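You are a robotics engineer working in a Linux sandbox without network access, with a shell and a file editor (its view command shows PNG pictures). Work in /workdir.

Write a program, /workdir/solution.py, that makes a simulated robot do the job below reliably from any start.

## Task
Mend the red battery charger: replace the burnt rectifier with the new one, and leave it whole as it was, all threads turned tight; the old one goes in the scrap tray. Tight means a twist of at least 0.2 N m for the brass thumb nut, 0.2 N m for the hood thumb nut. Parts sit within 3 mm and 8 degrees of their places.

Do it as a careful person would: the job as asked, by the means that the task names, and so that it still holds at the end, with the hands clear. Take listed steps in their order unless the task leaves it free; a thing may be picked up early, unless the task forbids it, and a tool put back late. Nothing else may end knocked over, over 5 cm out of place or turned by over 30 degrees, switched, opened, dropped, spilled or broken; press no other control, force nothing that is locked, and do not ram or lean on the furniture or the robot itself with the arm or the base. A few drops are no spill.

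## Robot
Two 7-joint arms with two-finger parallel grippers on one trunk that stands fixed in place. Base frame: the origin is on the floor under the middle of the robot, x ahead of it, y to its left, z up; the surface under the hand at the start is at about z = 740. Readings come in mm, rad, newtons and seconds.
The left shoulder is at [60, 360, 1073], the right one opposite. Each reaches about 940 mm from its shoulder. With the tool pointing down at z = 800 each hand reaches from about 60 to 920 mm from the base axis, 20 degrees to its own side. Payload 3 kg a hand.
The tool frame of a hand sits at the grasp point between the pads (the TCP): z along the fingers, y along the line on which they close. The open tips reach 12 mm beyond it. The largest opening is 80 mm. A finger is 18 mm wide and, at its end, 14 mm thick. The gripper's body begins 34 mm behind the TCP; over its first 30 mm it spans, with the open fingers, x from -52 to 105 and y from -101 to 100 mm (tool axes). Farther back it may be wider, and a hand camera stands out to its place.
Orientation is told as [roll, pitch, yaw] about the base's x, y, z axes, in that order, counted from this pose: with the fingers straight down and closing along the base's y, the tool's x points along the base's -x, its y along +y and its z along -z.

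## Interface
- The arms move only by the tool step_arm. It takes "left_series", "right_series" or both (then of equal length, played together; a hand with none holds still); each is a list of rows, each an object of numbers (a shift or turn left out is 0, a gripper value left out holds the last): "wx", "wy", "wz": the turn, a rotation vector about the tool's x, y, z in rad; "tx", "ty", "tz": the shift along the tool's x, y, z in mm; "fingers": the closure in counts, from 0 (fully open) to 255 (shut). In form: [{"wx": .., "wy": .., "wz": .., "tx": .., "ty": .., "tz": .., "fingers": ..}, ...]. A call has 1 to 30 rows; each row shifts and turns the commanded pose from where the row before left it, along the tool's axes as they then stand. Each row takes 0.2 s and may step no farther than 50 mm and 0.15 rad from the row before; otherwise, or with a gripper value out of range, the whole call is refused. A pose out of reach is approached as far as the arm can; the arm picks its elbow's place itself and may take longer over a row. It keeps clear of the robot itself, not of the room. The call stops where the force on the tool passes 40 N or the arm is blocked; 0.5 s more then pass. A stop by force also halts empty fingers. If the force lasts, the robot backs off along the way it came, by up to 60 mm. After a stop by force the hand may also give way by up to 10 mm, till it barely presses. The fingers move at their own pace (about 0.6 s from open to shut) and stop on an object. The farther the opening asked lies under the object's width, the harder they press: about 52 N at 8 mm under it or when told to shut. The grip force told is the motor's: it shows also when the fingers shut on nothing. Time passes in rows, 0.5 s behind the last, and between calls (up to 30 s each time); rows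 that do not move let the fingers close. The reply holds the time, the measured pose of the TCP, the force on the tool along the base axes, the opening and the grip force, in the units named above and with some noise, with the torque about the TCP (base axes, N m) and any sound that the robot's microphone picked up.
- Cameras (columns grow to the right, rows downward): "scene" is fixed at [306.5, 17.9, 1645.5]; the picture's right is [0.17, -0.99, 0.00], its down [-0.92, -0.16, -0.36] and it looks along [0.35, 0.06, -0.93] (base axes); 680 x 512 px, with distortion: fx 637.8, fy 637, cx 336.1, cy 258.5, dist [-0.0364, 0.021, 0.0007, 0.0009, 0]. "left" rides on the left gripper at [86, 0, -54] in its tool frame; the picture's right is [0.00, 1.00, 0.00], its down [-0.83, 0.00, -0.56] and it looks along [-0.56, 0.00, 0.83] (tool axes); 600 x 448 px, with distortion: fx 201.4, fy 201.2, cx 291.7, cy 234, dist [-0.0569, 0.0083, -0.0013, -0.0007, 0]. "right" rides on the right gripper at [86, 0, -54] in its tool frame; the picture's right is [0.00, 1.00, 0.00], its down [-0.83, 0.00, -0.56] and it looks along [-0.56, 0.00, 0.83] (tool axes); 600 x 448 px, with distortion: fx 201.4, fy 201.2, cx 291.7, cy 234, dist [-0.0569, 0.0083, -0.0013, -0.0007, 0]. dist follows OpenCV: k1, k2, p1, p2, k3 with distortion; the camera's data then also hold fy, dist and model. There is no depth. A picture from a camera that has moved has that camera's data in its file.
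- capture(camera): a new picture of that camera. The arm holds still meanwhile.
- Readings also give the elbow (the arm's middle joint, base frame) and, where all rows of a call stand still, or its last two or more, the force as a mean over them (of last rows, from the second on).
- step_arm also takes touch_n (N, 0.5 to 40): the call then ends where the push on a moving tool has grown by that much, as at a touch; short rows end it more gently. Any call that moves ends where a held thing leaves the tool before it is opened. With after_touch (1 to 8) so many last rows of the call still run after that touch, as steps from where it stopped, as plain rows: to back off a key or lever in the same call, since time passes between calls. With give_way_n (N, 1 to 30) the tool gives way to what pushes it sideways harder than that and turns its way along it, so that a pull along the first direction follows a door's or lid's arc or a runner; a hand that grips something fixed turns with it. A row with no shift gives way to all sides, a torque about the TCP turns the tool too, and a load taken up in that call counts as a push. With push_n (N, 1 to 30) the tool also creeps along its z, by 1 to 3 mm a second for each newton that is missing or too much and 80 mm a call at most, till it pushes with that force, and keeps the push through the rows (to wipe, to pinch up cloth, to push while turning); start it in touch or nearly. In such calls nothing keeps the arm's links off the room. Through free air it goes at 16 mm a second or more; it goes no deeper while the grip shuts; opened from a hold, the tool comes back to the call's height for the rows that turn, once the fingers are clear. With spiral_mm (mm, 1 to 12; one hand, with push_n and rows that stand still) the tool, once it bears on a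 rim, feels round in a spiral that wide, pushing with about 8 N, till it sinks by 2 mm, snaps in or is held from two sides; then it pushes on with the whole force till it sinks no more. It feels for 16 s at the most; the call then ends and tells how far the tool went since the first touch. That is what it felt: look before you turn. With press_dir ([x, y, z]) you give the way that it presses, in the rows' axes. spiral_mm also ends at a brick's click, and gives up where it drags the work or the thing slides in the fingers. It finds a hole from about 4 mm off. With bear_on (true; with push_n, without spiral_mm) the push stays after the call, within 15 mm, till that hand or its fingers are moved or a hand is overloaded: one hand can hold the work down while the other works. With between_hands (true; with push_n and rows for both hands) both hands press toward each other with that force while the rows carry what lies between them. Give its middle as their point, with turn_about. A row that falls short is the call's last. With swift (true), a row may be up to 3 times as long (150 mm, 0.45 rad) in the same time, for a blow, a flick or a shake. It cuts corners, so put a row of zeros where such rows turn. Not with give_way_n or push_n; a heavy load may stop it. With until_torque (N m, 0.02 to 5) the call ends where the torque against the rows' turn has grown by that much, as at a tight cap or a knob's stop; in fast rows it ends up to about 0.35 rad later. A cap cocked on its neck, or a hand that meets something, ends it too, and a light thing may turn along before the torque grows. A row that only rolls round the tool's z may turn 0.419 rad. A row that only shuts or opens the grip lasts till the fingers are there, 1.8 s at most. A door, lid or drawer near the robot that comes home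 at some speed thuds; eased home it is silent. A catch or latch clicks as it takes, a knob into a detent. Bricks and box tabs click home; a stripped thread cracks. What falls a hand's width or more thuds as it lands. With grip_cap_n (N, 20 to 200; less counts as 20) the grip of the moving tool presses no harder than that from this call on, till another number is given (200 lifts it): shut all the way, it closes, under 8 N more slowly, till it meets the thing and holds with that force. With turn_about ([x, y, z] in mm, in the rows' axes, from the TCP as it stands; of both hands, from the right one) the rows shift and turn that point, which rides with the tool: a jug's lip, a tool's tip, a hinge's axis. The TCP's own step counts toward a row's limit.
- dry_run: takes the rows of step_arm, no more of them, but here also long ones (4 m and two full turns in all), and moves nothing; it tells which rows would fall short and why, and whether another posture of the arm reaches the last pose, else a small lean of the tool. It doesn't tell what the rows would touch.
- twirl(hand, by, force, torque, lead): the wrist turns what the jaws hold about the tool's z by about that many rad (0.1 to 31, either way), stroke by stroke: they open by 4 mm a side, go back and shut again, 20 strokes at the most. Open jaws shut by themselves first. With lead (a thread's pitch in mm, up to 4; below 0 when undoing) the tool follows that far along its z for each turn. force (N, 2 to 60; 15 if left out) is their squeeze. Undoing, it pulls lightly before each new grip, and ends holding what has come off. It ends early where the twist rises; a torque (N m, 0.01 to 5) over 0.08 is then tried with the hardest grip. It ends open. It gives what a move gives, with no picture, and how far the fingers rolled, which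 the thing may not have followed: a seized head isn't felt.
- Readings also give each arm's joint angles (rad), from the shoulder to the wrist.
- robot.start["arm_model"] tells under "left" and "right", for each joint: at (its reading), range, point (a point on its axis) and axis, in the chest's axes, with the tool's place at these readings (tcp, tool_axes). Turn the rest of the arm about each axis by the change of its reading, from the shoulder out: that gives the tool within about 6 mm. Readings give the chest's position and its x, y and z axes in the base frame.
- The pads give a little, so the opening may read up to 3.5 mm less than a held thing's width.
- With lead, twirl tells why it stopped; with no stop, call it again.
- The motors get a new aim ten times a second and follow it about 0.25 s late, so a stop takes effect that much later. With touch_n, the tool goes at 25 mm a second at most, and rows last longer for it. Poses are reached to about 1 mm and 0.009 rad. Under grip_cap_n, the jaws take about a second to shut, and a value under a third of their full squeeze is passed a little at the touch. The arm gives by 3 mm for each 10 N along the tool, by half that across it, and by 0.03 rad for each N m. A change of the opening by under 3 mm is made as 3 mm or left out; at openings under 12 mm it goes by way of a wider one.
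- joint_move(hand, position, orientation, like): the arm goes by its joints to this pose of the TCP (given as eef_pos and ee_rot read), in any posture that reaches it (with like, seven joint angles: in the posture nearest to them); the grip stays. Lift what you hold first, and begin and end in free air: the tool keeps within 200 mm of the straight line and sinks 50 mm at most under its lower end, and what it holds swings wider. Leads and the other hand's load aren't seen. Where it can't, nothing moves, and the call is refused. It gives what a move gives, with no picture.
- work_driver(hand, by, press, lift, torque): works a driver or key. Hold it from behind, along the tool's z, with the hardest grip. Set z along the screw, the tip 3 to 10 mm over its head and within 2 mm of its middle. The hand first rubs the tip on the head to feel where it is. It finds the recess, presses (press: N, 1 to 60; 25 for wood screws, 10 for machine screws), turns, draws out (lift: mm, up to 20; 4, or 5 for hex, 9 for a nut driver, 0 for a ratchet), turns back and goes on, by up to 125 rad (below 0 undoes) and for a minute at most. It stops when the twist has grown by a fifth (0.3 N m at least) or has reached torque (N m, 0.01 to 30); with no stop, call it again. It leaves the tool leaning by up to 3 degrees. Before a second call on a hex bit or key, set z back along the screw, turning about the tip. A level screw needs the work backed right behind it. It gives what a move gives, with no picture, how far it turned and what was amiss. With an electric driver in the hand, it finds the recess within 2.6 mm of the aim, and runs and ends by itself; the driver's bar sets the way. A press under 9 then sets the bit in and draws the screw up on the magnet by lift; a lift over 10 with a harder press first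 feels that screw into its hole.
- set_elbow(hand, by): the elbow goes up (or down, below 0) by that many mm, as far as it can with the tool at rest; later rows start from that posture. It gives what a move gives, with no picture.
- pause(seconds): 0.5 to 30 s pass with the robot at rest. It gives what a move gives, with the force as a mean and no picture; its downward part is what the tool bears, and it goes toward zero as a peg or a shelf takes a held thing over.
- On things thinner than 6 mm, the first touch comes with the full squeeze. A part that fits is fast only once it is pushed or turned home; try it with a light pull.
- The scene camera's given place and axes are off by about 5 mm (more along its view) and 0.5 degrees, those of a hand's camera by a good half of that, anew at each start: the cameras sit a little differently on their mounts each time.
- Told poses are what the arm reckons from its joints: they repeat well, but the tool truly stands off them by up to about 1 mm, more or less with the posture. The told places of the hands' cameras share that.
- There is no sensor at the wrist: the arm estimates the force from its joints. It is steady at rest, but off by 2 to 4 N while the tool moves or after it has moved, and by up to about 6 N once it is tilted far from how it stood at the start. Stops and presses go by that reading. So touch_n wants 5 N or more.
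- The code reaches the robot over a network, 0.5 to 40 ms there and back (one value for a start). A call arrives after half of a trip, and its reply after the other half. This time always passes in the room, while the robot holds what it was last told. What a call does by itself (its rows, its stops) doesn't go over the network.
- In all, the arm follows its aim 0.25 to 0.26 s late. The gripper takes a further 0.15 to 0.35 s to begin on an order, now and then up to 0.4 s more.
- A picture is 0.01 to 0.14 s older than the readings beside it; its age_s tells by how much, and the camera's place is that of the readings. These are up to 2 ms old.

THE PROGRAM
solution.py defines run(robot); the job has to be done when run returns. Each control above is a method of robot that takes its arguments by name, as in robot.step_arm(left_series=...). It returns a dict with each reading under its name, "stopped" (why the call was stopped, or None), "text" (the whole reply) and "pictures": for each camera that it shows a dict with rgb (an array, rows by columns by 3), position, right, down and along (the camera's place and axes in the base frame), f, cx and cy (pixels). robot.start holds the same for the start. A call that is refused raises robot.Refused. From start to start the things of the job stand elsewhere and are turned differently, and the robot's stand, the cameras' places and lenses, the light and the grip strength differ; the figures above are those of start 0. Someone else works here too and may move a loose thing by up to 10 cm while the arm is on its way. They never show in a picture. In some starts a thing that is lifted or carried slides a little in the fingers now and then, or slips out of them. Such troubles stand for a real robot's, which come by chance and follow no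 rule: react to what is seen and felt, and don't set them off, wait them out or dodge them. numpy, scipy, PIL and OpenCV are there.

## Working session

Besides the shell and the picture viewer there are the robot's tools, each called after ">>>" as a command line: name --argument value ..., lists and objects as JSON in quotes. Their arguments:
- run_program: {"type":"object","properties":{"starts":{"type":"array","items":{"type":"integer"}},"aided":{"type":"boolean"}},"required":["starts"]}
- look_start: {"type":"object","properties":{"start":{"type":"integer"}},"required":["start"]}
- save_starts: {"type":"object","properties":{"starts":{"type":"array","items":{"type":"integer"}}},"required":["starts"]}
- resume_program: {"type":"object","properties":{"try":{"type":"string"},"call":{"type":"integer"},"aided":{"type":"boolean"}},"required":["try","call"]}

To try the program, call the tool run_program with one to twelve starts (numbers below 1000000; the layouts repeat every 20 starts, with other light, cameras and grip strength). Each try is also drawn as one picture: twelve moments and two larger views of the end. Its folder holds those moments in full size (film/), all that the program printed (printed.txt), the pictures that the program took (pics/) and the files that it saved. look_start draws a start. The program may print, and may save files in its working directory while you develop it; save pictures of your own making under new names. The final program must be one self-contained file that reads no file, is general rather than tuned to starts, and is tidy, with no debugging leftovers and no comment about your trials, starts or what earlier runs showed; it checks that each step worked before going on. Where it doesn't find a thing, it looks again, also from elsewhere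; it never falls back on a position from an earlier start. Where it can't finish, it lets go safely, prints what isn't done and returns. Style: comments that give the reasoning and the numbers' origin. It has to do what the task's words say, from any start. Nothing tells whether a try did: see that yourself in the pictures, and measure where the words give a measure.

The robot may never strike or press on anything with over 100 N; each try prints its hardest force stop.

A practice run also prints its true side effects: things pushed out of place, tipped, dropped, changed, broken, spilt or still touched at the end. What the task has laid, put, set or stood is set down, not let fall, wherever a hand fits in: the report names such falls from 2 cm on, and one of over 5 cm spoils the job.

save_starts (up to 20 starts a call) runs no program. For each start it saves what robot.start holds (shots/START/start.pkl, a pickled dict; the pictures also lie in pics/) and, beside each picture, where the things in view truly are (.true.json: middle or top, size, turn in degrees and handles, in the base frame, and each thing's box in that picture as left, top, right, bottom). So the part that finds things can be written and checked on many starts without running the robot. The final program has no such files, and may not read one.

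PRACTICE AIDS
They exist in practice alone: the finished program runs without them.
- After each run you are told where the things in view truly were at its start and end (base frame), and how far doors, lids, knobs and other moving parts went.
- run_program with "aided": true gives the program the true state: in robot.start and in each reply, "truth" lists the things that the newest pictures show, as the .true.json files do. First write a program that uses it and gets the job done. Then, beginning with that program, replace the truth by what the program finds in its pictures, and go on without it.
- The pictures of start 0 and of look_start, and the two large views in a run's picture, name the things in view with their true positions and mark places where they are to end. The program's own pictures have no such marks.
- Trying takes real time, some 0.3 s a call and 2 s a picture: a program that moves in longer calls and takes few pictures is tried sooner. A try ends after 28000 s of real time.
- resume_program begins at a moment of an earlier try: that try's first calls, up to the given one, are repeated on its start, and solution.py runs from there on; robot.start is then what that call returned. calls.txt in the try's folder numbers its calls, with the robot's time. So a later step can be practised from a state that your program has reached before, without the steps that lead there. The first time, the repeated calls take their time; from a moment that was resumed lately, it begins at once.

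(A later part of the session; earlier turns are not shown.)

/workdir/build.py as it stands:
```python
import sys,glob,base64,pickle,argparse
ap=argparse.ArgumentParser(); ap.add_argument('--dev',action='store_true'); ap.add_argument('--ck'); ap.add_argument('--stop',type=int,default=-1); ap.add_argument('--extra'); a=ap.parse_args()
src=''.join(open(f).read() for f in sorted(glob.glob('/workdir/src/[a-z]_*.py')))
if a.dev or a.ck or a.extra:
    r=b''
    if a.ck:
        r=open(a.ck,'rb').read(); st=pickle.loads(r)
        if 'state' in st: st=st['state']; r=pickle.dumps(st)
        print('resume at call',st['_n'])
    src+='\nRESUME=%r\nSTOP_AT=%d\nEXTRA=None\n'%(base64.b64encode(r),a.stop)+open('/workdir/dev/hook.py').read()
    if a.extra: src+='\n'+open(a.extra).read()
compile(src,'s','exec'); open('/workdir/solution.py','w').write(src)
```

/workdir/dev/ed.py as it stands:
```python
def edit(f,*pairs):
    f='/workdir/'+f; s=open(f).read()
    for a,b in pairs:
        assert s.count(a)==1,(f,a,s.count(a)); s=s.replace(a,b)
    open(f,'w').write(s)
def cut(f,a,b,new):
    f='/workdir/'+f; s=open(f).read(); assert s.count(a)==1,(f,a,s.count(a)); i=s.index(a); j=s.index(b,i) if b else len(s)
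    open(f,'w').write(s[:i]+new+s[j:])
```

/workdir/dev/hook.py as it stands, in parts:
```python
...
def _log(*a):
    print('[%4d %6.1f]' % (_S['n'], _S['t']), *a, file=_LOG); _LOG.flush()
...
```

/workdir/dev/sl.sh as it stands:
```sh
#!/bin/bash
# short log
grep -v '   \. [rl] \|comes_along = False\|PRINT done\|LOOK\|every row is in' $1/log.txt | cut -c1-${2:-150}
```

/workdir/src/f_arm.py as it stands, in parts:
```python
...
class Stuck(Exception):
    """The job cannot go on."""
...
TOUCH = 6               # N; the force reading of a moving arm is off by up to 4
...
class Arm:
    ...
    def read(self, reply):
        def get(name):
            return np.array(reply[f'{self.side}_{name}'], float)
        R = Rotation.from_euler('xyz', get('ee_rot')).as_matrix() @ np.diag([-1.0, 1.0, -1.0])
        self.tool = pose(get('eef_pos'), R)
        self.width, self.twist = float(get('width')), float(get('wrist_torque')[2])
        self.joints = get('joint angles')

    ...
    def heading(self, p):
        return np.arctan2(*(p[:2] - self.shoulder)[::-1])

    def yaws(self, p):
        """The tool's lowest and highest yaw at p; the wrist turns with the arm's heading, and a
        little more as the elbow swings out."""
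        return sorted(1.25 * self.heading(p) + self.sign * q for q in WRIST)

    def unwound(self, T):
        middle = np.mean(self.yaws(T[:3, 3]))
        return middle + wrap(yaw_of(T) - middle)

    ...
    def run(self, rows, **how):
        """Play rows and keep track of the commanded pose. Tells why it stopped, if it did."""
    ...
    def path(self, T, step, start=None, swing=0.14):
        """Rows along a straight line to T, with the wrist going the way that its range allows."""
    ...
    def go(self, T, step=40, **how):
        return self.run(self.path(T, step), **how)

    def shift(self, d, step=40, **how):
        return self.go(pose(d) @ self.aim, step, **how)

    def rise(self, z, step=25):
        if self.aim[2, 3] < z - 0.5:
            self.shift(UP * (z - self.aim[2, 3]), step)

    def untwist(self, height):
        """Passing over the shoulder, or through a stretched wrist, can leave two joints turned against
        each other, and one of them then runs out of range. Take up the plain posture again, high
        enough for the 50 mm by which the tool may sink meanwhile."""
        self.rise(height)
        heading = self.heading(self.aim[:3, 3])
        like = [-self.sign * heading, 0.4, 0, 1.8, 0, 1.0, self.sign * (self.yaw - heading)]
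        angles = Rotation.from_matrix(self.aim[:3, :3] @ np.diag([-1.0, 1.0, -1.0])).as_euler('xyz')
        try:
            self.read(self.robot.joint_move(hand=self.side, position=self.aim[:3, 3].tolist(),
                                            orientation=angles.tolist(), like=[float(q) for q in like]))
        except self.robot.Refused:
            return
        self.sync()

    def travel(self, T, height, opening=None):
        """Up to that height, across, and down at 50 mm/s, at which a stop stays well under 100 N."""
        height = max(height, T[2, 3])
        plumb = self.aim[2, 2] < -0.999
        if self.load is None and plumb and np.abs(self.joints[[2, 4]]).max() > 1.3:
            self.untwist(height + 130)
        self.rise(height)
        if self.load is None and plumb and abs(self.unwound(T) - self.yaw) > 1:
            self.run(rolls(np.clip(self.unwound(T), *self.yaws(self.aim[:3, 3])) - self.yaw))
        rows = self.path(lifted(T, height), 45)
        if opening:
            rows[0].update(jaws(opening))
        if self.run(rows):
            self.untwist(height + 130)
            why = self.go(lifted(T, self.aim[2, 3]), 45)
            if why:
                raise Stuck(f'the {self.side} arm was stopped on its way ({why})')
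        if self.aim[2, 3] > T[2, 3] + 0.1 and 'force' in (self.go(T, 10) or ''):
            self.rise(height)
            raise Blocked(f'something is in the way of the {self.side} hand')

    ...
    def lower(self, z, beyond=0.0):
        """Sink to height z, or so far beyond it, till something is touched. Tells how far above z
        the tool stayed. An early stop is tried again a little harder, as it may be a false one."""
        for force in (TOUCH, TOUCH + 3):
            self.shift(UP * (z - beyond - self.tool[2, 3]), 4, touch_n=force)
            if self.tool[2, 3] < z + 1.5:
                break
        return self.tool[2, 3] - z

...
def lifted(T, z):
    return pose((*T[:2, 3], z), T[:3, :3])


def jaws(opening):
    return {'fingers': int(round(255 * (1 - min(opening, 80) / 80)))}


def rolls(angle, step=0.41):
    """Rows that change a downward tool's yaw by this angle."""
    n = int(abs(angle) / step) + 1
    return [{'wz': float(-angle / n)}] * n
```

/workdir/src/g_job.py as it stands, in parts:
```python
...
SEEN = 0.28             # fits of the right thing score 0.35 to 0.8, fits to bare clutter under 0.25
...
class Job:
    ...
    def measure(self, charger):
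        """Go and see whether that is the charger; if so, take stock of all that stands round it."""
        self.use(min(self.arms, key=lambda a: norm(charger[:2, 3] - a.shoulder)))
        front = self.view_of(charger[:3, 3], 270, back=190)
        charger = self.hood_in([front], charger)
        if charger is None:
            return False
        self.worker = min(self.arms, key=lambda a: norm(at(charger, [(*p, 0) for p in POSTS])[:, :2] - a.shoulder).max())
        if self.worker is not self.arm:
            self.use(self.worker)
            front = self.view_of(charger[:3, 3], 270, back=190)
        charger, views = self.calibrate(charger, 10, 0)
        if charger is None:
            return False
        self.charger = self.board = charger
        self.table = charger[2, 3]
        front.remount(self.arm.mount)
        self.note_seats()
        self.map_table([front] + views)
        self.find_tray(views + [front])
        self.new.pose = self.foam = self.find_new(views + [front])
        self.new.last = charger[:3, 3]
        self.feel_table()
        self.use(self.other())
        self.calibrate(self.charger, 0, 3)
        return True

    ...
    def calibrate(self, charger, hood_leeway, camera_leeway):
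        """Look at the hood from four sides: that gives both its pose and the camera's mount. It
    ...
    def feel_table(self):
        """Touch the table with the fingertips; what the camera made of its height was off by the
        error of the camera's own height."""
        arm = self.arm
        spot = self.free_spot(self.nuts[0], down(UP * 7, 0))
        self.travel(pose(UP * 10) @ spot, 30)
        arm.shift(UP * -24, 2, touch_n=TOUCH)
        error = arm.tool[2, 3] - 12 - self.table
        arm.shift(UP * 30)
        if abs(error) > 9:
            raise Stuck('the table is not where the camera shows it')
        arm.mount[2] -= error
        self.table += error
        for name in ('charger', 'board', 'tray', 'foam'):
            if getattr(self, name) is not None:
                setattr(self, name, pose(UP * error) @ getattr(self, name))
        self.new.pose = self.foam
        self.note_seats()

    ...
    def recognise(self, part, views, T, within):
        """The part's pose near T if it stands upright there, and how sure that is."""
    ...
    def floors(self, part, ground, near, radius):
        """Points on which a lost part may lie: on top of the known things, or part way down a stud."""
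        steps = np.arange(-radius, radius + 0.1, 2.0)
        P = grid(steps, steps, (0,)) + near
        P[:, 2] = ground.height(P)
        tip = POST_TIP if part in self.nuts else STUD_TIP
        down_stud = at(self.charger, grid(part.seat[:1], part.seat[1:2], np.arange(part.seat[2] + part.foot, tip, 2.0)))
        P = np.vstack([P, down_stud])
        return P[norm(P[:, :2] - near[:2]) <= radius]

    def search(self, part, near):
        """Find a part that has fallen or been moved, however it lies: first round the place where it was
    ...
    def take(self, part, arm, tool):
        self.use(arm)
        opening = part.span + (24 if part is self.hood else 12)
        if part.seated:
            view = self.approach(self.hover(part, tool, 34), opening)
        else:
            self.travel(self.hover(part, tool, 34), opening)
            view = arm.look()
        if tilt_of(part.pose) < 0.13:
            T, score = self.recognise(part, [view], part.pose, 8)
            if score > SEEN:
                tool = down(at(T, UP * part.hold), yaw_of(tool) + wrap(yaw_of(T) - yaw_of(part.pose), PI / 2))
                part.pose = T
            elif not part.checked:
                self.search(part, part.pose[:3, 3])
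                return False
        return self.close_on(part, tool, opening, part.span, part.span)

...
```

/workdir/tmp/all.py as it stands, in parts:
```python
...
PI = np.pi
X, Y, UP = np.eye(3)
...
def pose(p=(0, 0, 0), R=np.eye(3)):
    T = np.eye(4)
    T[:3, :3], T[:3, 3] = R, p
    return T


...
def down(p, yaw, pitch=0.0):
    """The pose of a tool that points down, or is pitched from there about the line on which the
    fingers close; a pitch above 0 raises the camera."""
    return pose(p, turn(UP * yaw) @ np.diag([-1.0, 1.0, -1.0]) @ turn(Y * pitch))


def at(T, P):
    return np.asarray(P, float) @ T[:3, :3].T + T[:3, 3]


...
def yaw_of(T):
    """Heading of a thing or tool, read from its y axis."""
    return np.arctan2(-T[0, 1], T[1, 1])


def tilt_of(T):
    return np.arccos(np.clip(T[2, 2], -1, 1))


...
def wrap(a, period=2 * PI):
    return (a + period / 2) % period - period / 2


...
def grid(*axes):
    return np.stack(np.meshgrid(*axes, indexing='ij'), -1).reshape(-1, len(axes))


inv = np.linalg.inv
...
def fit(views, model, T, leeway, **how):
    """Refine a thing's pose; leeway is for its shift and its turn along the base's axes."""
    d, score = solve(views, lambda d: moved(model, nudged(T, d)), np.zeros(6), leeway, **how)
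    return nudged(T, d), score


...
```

```bash
cd /workdir && for s in 42 53; do dev/sl.sh runs/024_start$s 150 | grep -B6 -A24 "slipped" | cut -c1-150; echo; done; for d in runs/024_*; do echo $d $(grep -c "> search" $d/log.txt) $(grep -c "> park" $d/log.txt) $(grep "N m" $d/log.txt | grep PRINT | sed 's/.*up to//'); done
```

```text
[ 360  664.8] > bring hood mount
[ 360  664.8] > take hood left [402.8 119.2 849.6] y-90.5 t180.0
[ 364  669.6] < recognise hood = ([403.1 119.5 820.6] y-0.5 t0.0, 0.82) 
[ 369  676.5] < close_on hood = True 
[ 369  676.5] < take hood = True 
[ 369  676.5] > mount hood
[ 372  680.7] PRINT the hood slipped out of the fingers
[ 373  681.8] > search hood [543.1 119.5 946.7]
[ 385  695.2]    , joint_move {'hand': 'left', 'position': [543.1377961066904, 119.52112240313816, 1110.6], 'orientation': [0.0, 0.0, -0.5773013483480
[ 388  697.8] < locate_hood ([518.5 126.5 825. ] y13.9 t3.1, 0.66) views 4 3 s
[ 388  697.8]     truth charger hood [519.0, 126.0, 801.0] 14.0 3
[ 388  697.8] > take hood left [518.2 128.  853.9] y-76.1 t176.9
[ 392  704.9] < recognise hood = ([520.2 120.  825. ] y12.4 t0.0, 0.40) 
[ 399  712.4] < close_on hood = True 
[ 399  712.4] < take hood = True 
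[ 399  712.4] > mount hood
[ 404  717.2] < check_grip hood = 0.05 [-0.4  0.2 27.1] y-89.8 t177.0 world [672.7 120.9 948.3] y-0.8 t3.0
[ 413  733.8] < recognise hood = ([671.9 121.  839.6] y-0.5 t0.0, 0.75) 
[ 413  733.8] < confirm hood = True 
[ 413  733.8] < mount hood = True 
[ 413  733.8] === STEP 15
[ 413  733.8] > bring hood nut mount
[ 413  733.8] > take hood nut left [512.4 190.8 754.9] y-34.7 t180.0
[ 416  738.7] < recognise hood nut = ([513.  190.6 747.6] y-34.7 t0.0, 0.79) 
[ 419  743.1] < close_on hood nut = True 
[ 419  743.1] < take hood nut = True 
[ 419  743.1] > mount hood nut
[ 423  747.0] < find_charger = True [670.9 120.5 740.6] y-0.6 t0.0
[ 423  747.0] < check_grip hood nut = 0.00 [ 0.3 -0.1  8. ] y-0.1 t179.9 world [631.6 190.2 883.6] y-34.3 t0.1
[ 435  760.4] < recognise hood nut = ([631.1 189.7 851.6] y-33.8 t0.0, 0.84) 
[ 435  760.4] < confirm hood nut = True 

[ 242  464.0] > bring new rectifier mount
[ 242  464.0] > take new rectifier right [ 672.2 -114.9  777.4] y89.8 t180.0
[ 248  479.3] < recognise new rectifier = ([ 673.6 -115.7  767.4] y-0.0 t0.0, 0.71) 
[ 252  484.3] < close_on new rectifier = True 
[ 252  484.3] < take new rectifier = True 
[ 252  484.3] > mount new rectifier
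[ 253  485.9] PRINT the new rectifier slipped out of the fingers
[ 254  487.0] > search new rectifier [ 674.  -115.7  785.8]
[ 267  497.7] < locate ([ 674.7 -115.8  766.5] y-179.6 t180.0, 0.43) views 4 1 s
[ 267  497.7]     truth new rectifier [675.0, -115.0, 762.0] 0.0 0
[ 267  497.7] > rescue new rectifier 0
[ 279  514.2] < close_on new rectifier = True 
[ 279  514.2] > set_down new rectifier [ 492.8 -280.3  762.5] y0.4 t152.0
[ 287  532.5] > search new rectifier [ 502.7 -279.6  756.6]
[ 292  542.4]    , joint_move {'hand': 'right', 'position': [495.44010186123097, -250.4531533398973, 1020.3999999999999], 'orientation': [1.1102230246
[ 301  550.0] < locate ([ 497.7 -280.   756. ] y-89.1 t90.0, 0.33) views 4 1 s
[ 301  550.0]     truth new rectifier [502.0, -279.0, 756.0] 181.0 90
[ 301  550.0] < locate ([ 485.6 -281.8  755.9] y-89.5 t90.0, 0.14) views 4 2 s
[ 301  550.0]     truth new rectifier [502.0, -279.0, 756.0] 181.0 90
[ 301  550.0] < locate ([ 506.6 -279.9  757.5] y88.9 t50.0, 0.13) views 4 2 s
[ 301  550.0]     truth new rectifier [502.0, -279.0, 756.0] 181.0 90
[ 301  550.0] < rescue new rectifier = True 
[ 301  550.0] > rescue new rectifier 0
[ 302  550.0]    , dry_run {} None ['right hand would fall short: row 16 (row 16: joint 5 at its end (1 is at the shoulder); short by 23.0 mm and 0.0 
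[ 303  550.0]    , dry_run {} None ['right hand would fall short: row 16 (row 16: joint 5 at its end (1 is at the shoulder); short by 53.0 mm and 0.0 
[ 304  550.0]    , dry_run {} None ['right hand would fall short: row 16 (row 16: joint 5 at its end (1 is at the shoulder); short by 73.0 mm and 0.0 
[ 305  550.0]    , dry_run {} None ['right hand would fall short: row 10, 11, 12, 13, 14 (row 10: joint 5, 6 at its end (1 is at the shoulder); short 
[ 306  550.0]    , dry_run {} None ['right hand would fall short: row 3, 12 (row 3: joint 5 at its end (1 is at the shoulder); short by 18.0 mm and 0.
[ 307  550.0]    , dry_run {} None ['right hand would fall short: row 3, 12 (row 3: joint 5 at its end (1 is at the shoulder); short by 18.0 mm and 0.
[ 308  550.0]    , dry_run {} None ['right hand would fall short: row 3, 12 (row 3: joint 5 at its end (1 is at the shoulder); short by 18.0 mm and 0.
[ 309  550.0]    , dry_run {} None ['right hand would fall short: row 3, 12 (row 3: joint 5 at its end (1 is at the shoulder); short by 18.0 mm and 0.

runs/024_start40 0 5 0.40 N m 0.39 N m 0.38 N m
runs/024_start41 0 5 0.46 N m 0.36 N m 0.37 N m
runs/024_start42 2 5 0.37 N m 0.37 N m 0.45 N m
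runs/024_start43 0 5 0.44 N m 0.47 N m 0.37 N m
runs/024_start44 0 2
runs/024_start46 0 0
runs/024_start47 1 5 0.39 N m 0.37 N m 0.40 N m
runs/024_start49 1 5 0.46 N m 0.37 N m 0.36 N m
runs/024_start50 0 5 0.53 N m 0.44 N m 0.37 N m
runs/024_start51 0 5 0.38 N m 0.38 N m 0.37 N m
runs/024_start52 0 5 0.37 N m 0.39 N m 0.59 N m
runs/024_start53 4 5 0.37 N m 0.38 N m 0.38 N m
```

```bash
cd /workdir && for s in 47 49; do dev/sl.sh runs/024_start$s 150 | grep -B5 -A9 "> search" | cut -c1-150; echo; done; grep -h "slipped" runs/0{19,20,24}_*/log.txt | sed 's/.*PRINT//' | sort | uniq -c; grep -h "check_grip" runs/024_*/log.txt | sed 's/.*check_grip//; s/world.*//' | awk '{print}' | sort | awk -F'=' '{a[$1]=a[$1] " |" $2} END{for(k in a) print k, substr(a[k],1,520)}' | sed -E 's/ y-?[0-9.]+ t[0-9.]+//g'
```

```text
[ 386  671.6] < mount hood = True 
[ 386  671.6] === STEP 15
[ 386  671.6] > bring hood nut mount
[ 386  671.6] > take hood nut right [462.3  90.2 754.4] y-35.2 t180.0
[ 390  677.3] < recognise hood nut = ([456.6  98.1 747.1] y-35.2 t0.0, 0.02) 
[ 390  677.3] > search hood nut [462.3  90.2 747.1]
[ 402  687.9] < locate (None, 0.00) views 4 0 s
[ 402  687.9]     truth hood thumb nut [462.0, 168.0, 747.0] -11.0 0
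[ 402  687.9]     truth hood thumb nut [462.0, -60.0, 747.0] 264.0 0
[ 402  687.9] < locate ([461.8 167.4 746.8] y-0.1 t0.0, 0.59) views 4 1 s
[ 402  687.9]     truth hood thumb nut [462.0, 168.0, 747.0] -11.0 0
[ 413  696.5] < locate ([462.5 166.7 746.2] y-0.1 t0.0, 0.51) views 4 1 s
[ 413  696.5]     truth hood thumb nut [462.0, 168.0, 747.0] -11.0 0
[ 413  696.5] < take hood nut = False 
[ 413  696.5] > take hood nut right [462.5 166.7 753.5] y119.9 t180.0

[ 369  676.4] < tighten brass nut = 0.78 
[ 369  676.4] === STEP 14
[ 369  676.4] > bring hood mount
[ 369  676.4] > take hood left [402.7 121.8 849.8] y-89.7 t180.0
[ 373  680.5] < recognise hood = ([394.2 128.4 820.8] y-0.2 t0.0, 0.11) 
[ 373  680.5] > search hood [402.7 121.8 820.8]
[ 386  691.2] < locate_hood ([384.8  37.4 820.7] y-0.5 t0.0, 0.71) views 4 3 s
[ 386  691.2]     truth charger hood [385.0, 38.0, 797.0] 0.0 0
[ 386  691.2] < take hood = False 
[ 386  691.2] > take hood left [384.8  37.4 849.7] y-90.5 t180.0
[ 390  698.4] < recognise hood = ([385.2  37.1 820.7] y-0.5 t0.0, 0.77) 
[ 397  705.8] < close_on hood = True 
[ 397  705.8] < take hood = True 
[ 397  705.8] > mount hood
[ 402  711.2] < check_grip hood = 0.00 [ 0.2  0.1 28. ] y-90.0 t179.9 world [673.  119.2 946.5] y0.9 t0.1

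      1  the burnt rectifier slipped out of the fingers
      1  the heat sink slipped out of the fingers
      1  the hood nut slipped out of the fingers
      2  the hood slipped out of the fingers
      3  the new rectifier slipped out of the fingers
 heat sink   | 0.01 [ 0.4  0.  11.1]  | 0.01 [-0.1  0.5 11.8]  | 0.01 [-0.1 -0.2 11.9]  | 0.01 [-0.4  0.4 12.2]  | 0.02 [-0.1  0.  11.4]  | 0.02 [-0.2  0.2 11.6]  | 0.02 [-0.4  0.2 11.6]  | 0.02 [-0.6  0.  11.5]  | 0.03 [ 0.3 -0.2 11.2]  | 0.03 [-0.2 -0.1 12. ] 
 brass nut   | 0.00 [-0.2  0.1  7.2]  | 0.00 [-0.2 -0.2  7.6]  | 0.00 [-1.1 -0.2  8. ]  | 0.01 [ 0.1 -0.1  7.9]  | 0.01 [-0.4  0.   7.6]  | 0.01 [-0.4  0.1 12.3]  | 0.01 [-0.6  0.1  7. ]  | 0.01 [-0.9 -0.3  7.7]  | 0.01 [0.6 0.2 8.1]  | 0.01 [0.7 0.1 8. ] 
 hood   | 0.00 [ 0.2  0.1 28. ]  | 0.00 [ 0.2 -0.1 28.8]  | 0.00 [ 0.3 -0.1 29.3]  | 0.00 [-0.   0.3 29.1]  | 0.00 [-0.9  0.4 28.1]  | 0.01 [ 0.3  0.6 28.5]  | 0.01 [ 0.6  0.5 28.6]  | 0.01 [ 0.7 -0.2 28.9]  | 0.01 [-0.3  0.2 27.8]  | 0.05 [-0.4  0.2 27.1] 
 new rectifier   | 0.00 [ 0.7  0.3 10.7]  | 0.00 [-0.7  0.2 10.2]  | 0.00 [-1.1  0.1 10.9]  | 0.01 [ 0.3  0.2 10.5]  | 0.01 [-0.1 -0.2 10. ]  | 0.01 [-0.6 -0.1  9.7]  | 0.01 [-0.7  0.2  9.9]  | 0.01 [-0.9  0.4  9.5]  | 0.03 [-1.  -0.1 10.1]  | 0.05 [-0.4  0.3 10.3] 
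 hood nut   | 0.00 [ 0.1 -0.   7.4]  | 0.00 [ 0.3 -0.1  8. ]  | 0.00 [ 0.4 -0.1  7.5]  | 0.00 [ 0.4 -0.1  7.5]  | 0.00 [ 0.6 -0.   7.4]  | 0.00 [ 0.7 -0.1  7.5]  | 0.00 [-0.3  0.3  7.9]  | 0.00 [-0.5 -0.2  7.1]  | 0.00 [-1.   0.2  7.4]  | 0.00 [0.7 0.2 7.6]  | 0.01 [ 0.  -0.1  7. ]  | 0.01 [ 0.2 -0.1  7.3]  | 0.01 [-0.1 -0.2  7.5]  | 0.01 [-0.2 -0.1  7.2] y90.
```

```bash
cd /workdir && for f in $(grep -l slipped runs/0{19,20,23,24}_*/log.txt); do for n in $(grep -n slipped $f | cut -d: -f1); do echo $f $(sed -n ${n}p $f | cut -c1-60); head -$n $f | grep "   \. " | tail -4 | sed -E 's/ \[-?[0-9.]+, -?[0-9.]+, -?[0-9.]+\] F.* w / w /; s/(j7|q) [-0-9. ]+//; s/\(.* hand\):.*(thud|$)/\1/' | cut -c1-120; done; done
```

```text
runs/019_start20/log.txt [ 279 501.6] PRINT the heat sink slipped out of the fingers
[ 276  497.3]    . r 4 {'touch_n': 6} [512.8, -100.3, 761.4] w 54.4 
[ 277  499.1]    . r 2  [513.1, -100.5, 761.0] w 41.0 
[ 278  500.5]    . r 4  [512.8, -100.2, 779.0] w 41.0 
[ 279  501.6]    . r 5  [513.1, -101.3, 847.6] w 16.5 STOP stopped in row 4 
runs/020_start30/log.txt [ 126 272.5] PRINT the hood nut slipped out of the fingers
[ 123  267.4]    . r 4  [665.0, -50.2, 878.7] w 24.3 
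[ 124  268.1]    . r 1  [665.3, -50.9, 890.9] w 24.3 
[ 125  271.0]    . r 12  [463.8, -91.0, 891.3] w 24.3 
[ 126  272.5]    . r 12  [463.7, -90.4, 841.7] w 0.0 STOP stopped in row 6 
runs/020_start31/log.txt [ 372 660.6] PRINT the hood slipped out of the fingers
[ 369  656.7]    . r 6 {'touch_n': 6} [363.2, 21.2, 849.8] w 26.3 
[ 370  658.0]    . r 2  [363.1, 20.7, 849.6] w 13.7 
[ 371  659.3]    . r 4  [363.7, 20.7, 867.5] w 13.7 
[ 372  660.6]    . r 5  [363.0, 20.5, 967.0] w 0.0 STOP stopped in row 5 
runs/020_start32/log.txt [ 264 490.9] PRINT the new rectifier slipped out of the fin
[ 261  486.4]    . r 4 {'touch_n': 6} [673.4, -115.5, 777.7] w 44.1 
[ 262  488.2]    . r 2  [673.5, -115.6, 777.7] w 31.5 
[ 263  489.5]    . r 4  [673.4, -115.7, 796.0] w 31.5 
[ 264  490.9]    . r 4  [672.7, -115.9, 892.2] w 21.3 STOP stopped in row 4 
runs/020_start34/log.txt [ 260 489.1] PRINT the new rectifier slipped out of the fin
[ 257  484.8]    . r 4 {'touch_n': 6} [673.5, -115.0, 776.6] w 44.0 
[ 258  486.6]    . r 2  [673.6, -115.5, 776.6] w 31.4 
[ 259  487.9]    . r 4  [673.1, -115.7, 794.3] w 31.4 
[ 260  489.1]    . r 4  [673.3, -116.0, 879.0] w 0.0 STOP stopped in row 4 
runs/020_start48/log.txt [ 228 454.7] PRINT the burnt rectifier slipped out of the f
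[ 225  450.3]    . l 5  [723.2, 84.0, 817.0] w 43.9 
[ 226  451.7]    . l 4 {'touch_n': 6} [723.4, 84.7, 804.0] w 43.9 
[ 227  453.3]    . l 2  [723.5, 84.7, 804.2] w 31.7 
[ 228  454.7]    . l 4  [722.6, 84.1, 819.2] w 4.7 STOP stopped in row 4 
runs/024_start42/log.txt [ 372 680.7] PRINT the hood slipped out of the fingers
[ 369  676.5]    . l 2 {'grip_cap_n': 200} [403.1, 119.8, 849.5] w 13.8 
[ 370  677.9]    . l 4 {'grip_cap_n': 200} [402.4, 119.7, 867.2] w 13.8 
[ 371  679.4]    . l 5  [403.7, 119.9, 975.5] w 13.8 
[ 372  680.7]    . l 6  [543.2, 120.0, 975.6] w 5.0 STOP stopped in row 4 
runs/024_start53/log.txt [ 253 485.9] PRINT the new rectifier slipped out of the fin
[ 250  481.5]    . r 1  [673.6, -115.4, 789.6] w 43.9 
[ 251  482.8]    . r 4 {'touch_n': 6} [673.9, -115.5, 777.5] w 43.9 
[ 252  484.3]    . r 2 {'grip_cap_n': 25} [674.0, -115.5, 777.6] w 31.7 
[ 253  485.9]    . r 4 {'grip_cap_n': 25} [674.0, -115.5, 796.0] w 22.1 STOP stopped in row 4 
```

```bash
cd /workdir && python - <<'E'
exec(open('/workdir/dev/ed.py').read())
cut('src/f_arm.py','    def untwist(','        heading = self.heading(self.aim[:3, 3])','''    def twisted(self):
        return abs(self.joints[2]) > 1.3 or abs(self.joints[4]) > 1.3 and self.aim[2, 2] < -0.999

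    def untwist(self, height):
        """Passing over the shoulder, or through a stretched wrist, can leave two joints turned against
        each other, and one of them then runs out of range. Take up the plain posture again, high
        enough for the 50 mm by which the tool may sink meanwhile."""
        self.rise(height)
''')
cut('src/f_arm.py','''        plumb = self.aim[2, 2] < -0.999''','''        if self.aim[2, 3] > T[2, 3] + 0.1 and''','''        self.rise(height)
        if self.load is None and self.aim[2, 2] < -0.999 and abs(self.unwound(T) - self.yaw) > 1:
            self.run(rolls(np.clip(self.unwound(T), *self.yaws(self.aim[:3, 3])) - self.yaw))
        if self.twisted():
            self.untwist(height + 90)
        rows = self.path(lifted(T, height), 45)
        if opening:
            rows[0].update(jaws(opening))
        if self.run(rows) or self.twisted():
            self.untwist(height + 90)
            why = self.go(lifted(T, self.aim[2, 3]), 45)
            if why:
                raise Stuck(f'the {self.side} arm was stopped on its way ({why})')
''')
edit('src/f_arm.py',("self.shift(UP * (z - beyond - self.tool[2, 3]), 4, touch_n=force)","self.shift(UP * (z - beyond - self.tool[2, 3]), 3, touch_n=force)"))
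edit('src/g_job.py',
("""        self.travel(pose(UP * 10) @ spot, 30)
        arm.shift(UP * -24, 2, touch_n=TOUCH)
        error = arm.tool[2, 3] - 12 - self.table
        arm.shift(UP * 30)
        if abs(error) > 9:
""","""        self.travel(lifted(spot, self.table + 12 + 25), 30)
        error = arm.lower(self.table + 12 - 25) - 25
        arm.shift(UP * 30)
        if abs(error) > 22:
"""),
("self.calibrate(self.charger, 0, 3)","self.calibrate(self.charger, 0, 5)"),
("""        P = np.vstack([P, down_stud])
""","""        in_foam = at(self.foam, grid(*[(-4, -2, 0, 2, 4)] * 2, (part.foot,))) if part.ways and self.foam is not None else P[:0]
        P = np.vstack([P, down_stud, in_foam])
"""),
("on top of the known things, or part way down a stud.","on top of the known things, part way down its stud, or\n        with its pins in the foam."),
("""        if tilt_of(part.pose) < 0.13:
            T, score = self.recognise(part, [view], part.pose, 8)
            if score > SEEN:
                tool = down(at(T, UP * part.hold), yaw_of(tool) + wrap(yaw_of(T) - yaw_of(part.pose), PI / 2))
                part.pose = T
            elif not part.checked:
                self.search(part, part.pose[:3, 3])
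                return False
""","""        if part is self.hood and tilt_of(part.pose) > 0.02:
            T, score = fit([view], part.model, part.pose, [2, 2, 0, 0, 0, 0.02])
            found = T @ inv(part.pose) @ tool
        else:
            T, score = self.recognise(part, [view], part.pose, 8)
            found = down(at(T, UP * part.hold), yaw_of(tool) + wrap(yaw_of(T) - yaw_of(part.pose), PI / 2))
        if score > SEEN:
            part.pose, tool = T, found
        elif not part.checked:
            self.search(part, part.pose[:3, 3])
            return False
"""))
E
cat > dev/x3.py <<'E'
# injected drops (practice only)
def EXTRA(job):
    rng=np.random.default_rng(int(abs(job.arms[0].tool[0,3]*1000+job.arms[1].tool[1,3]*10+time.time()*1000))%2**31)
    st=dict(due=None,n=0,seen=set())
    hold=Job.hold
    def hold2(self,part):
        hold(self,part); st['due']=None
        key=(self.done,)
        if key in st['seen']: return
        st['seen'].add(key)
        if rng.random()<CHANCE(self,part): st['due']=rng.uniform(0.3,4.0)
    Job.hold=hold2
    run0=Arm.run
    def run2(self,rows,**how):
        if self.load is None or st['due'] is None or not any(abs(r.get(k,0))>.01 for r in rows for k in ('tx','ty','tz')): return run0(self,rows,**how)
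        k=int(max(st['due'],0)/0.2)
        if k>=len(rows):
            st['due']-=0.2*len(rows)+0.5
            return run0(self,rows,**how)
        st['due']=None
        rows=[dict(r) for r in rows[:k+3]]; rows[k].update(jaws(self.width+5))
        part=self.load; self.load=None
        try: run0(self,rows,**how)
        finally: self.load=part
        _log('INJECT',part.name,'at',self.tool[:3,3],'rel',at(inv(job.charger),self.tool[:3,3]))
        raise Dropped
    Arm.run=run2
def CHANCE(job,part): return 0.4
E
python build.py --dev --extra dev/x3.py
```

```text
(no output)
```

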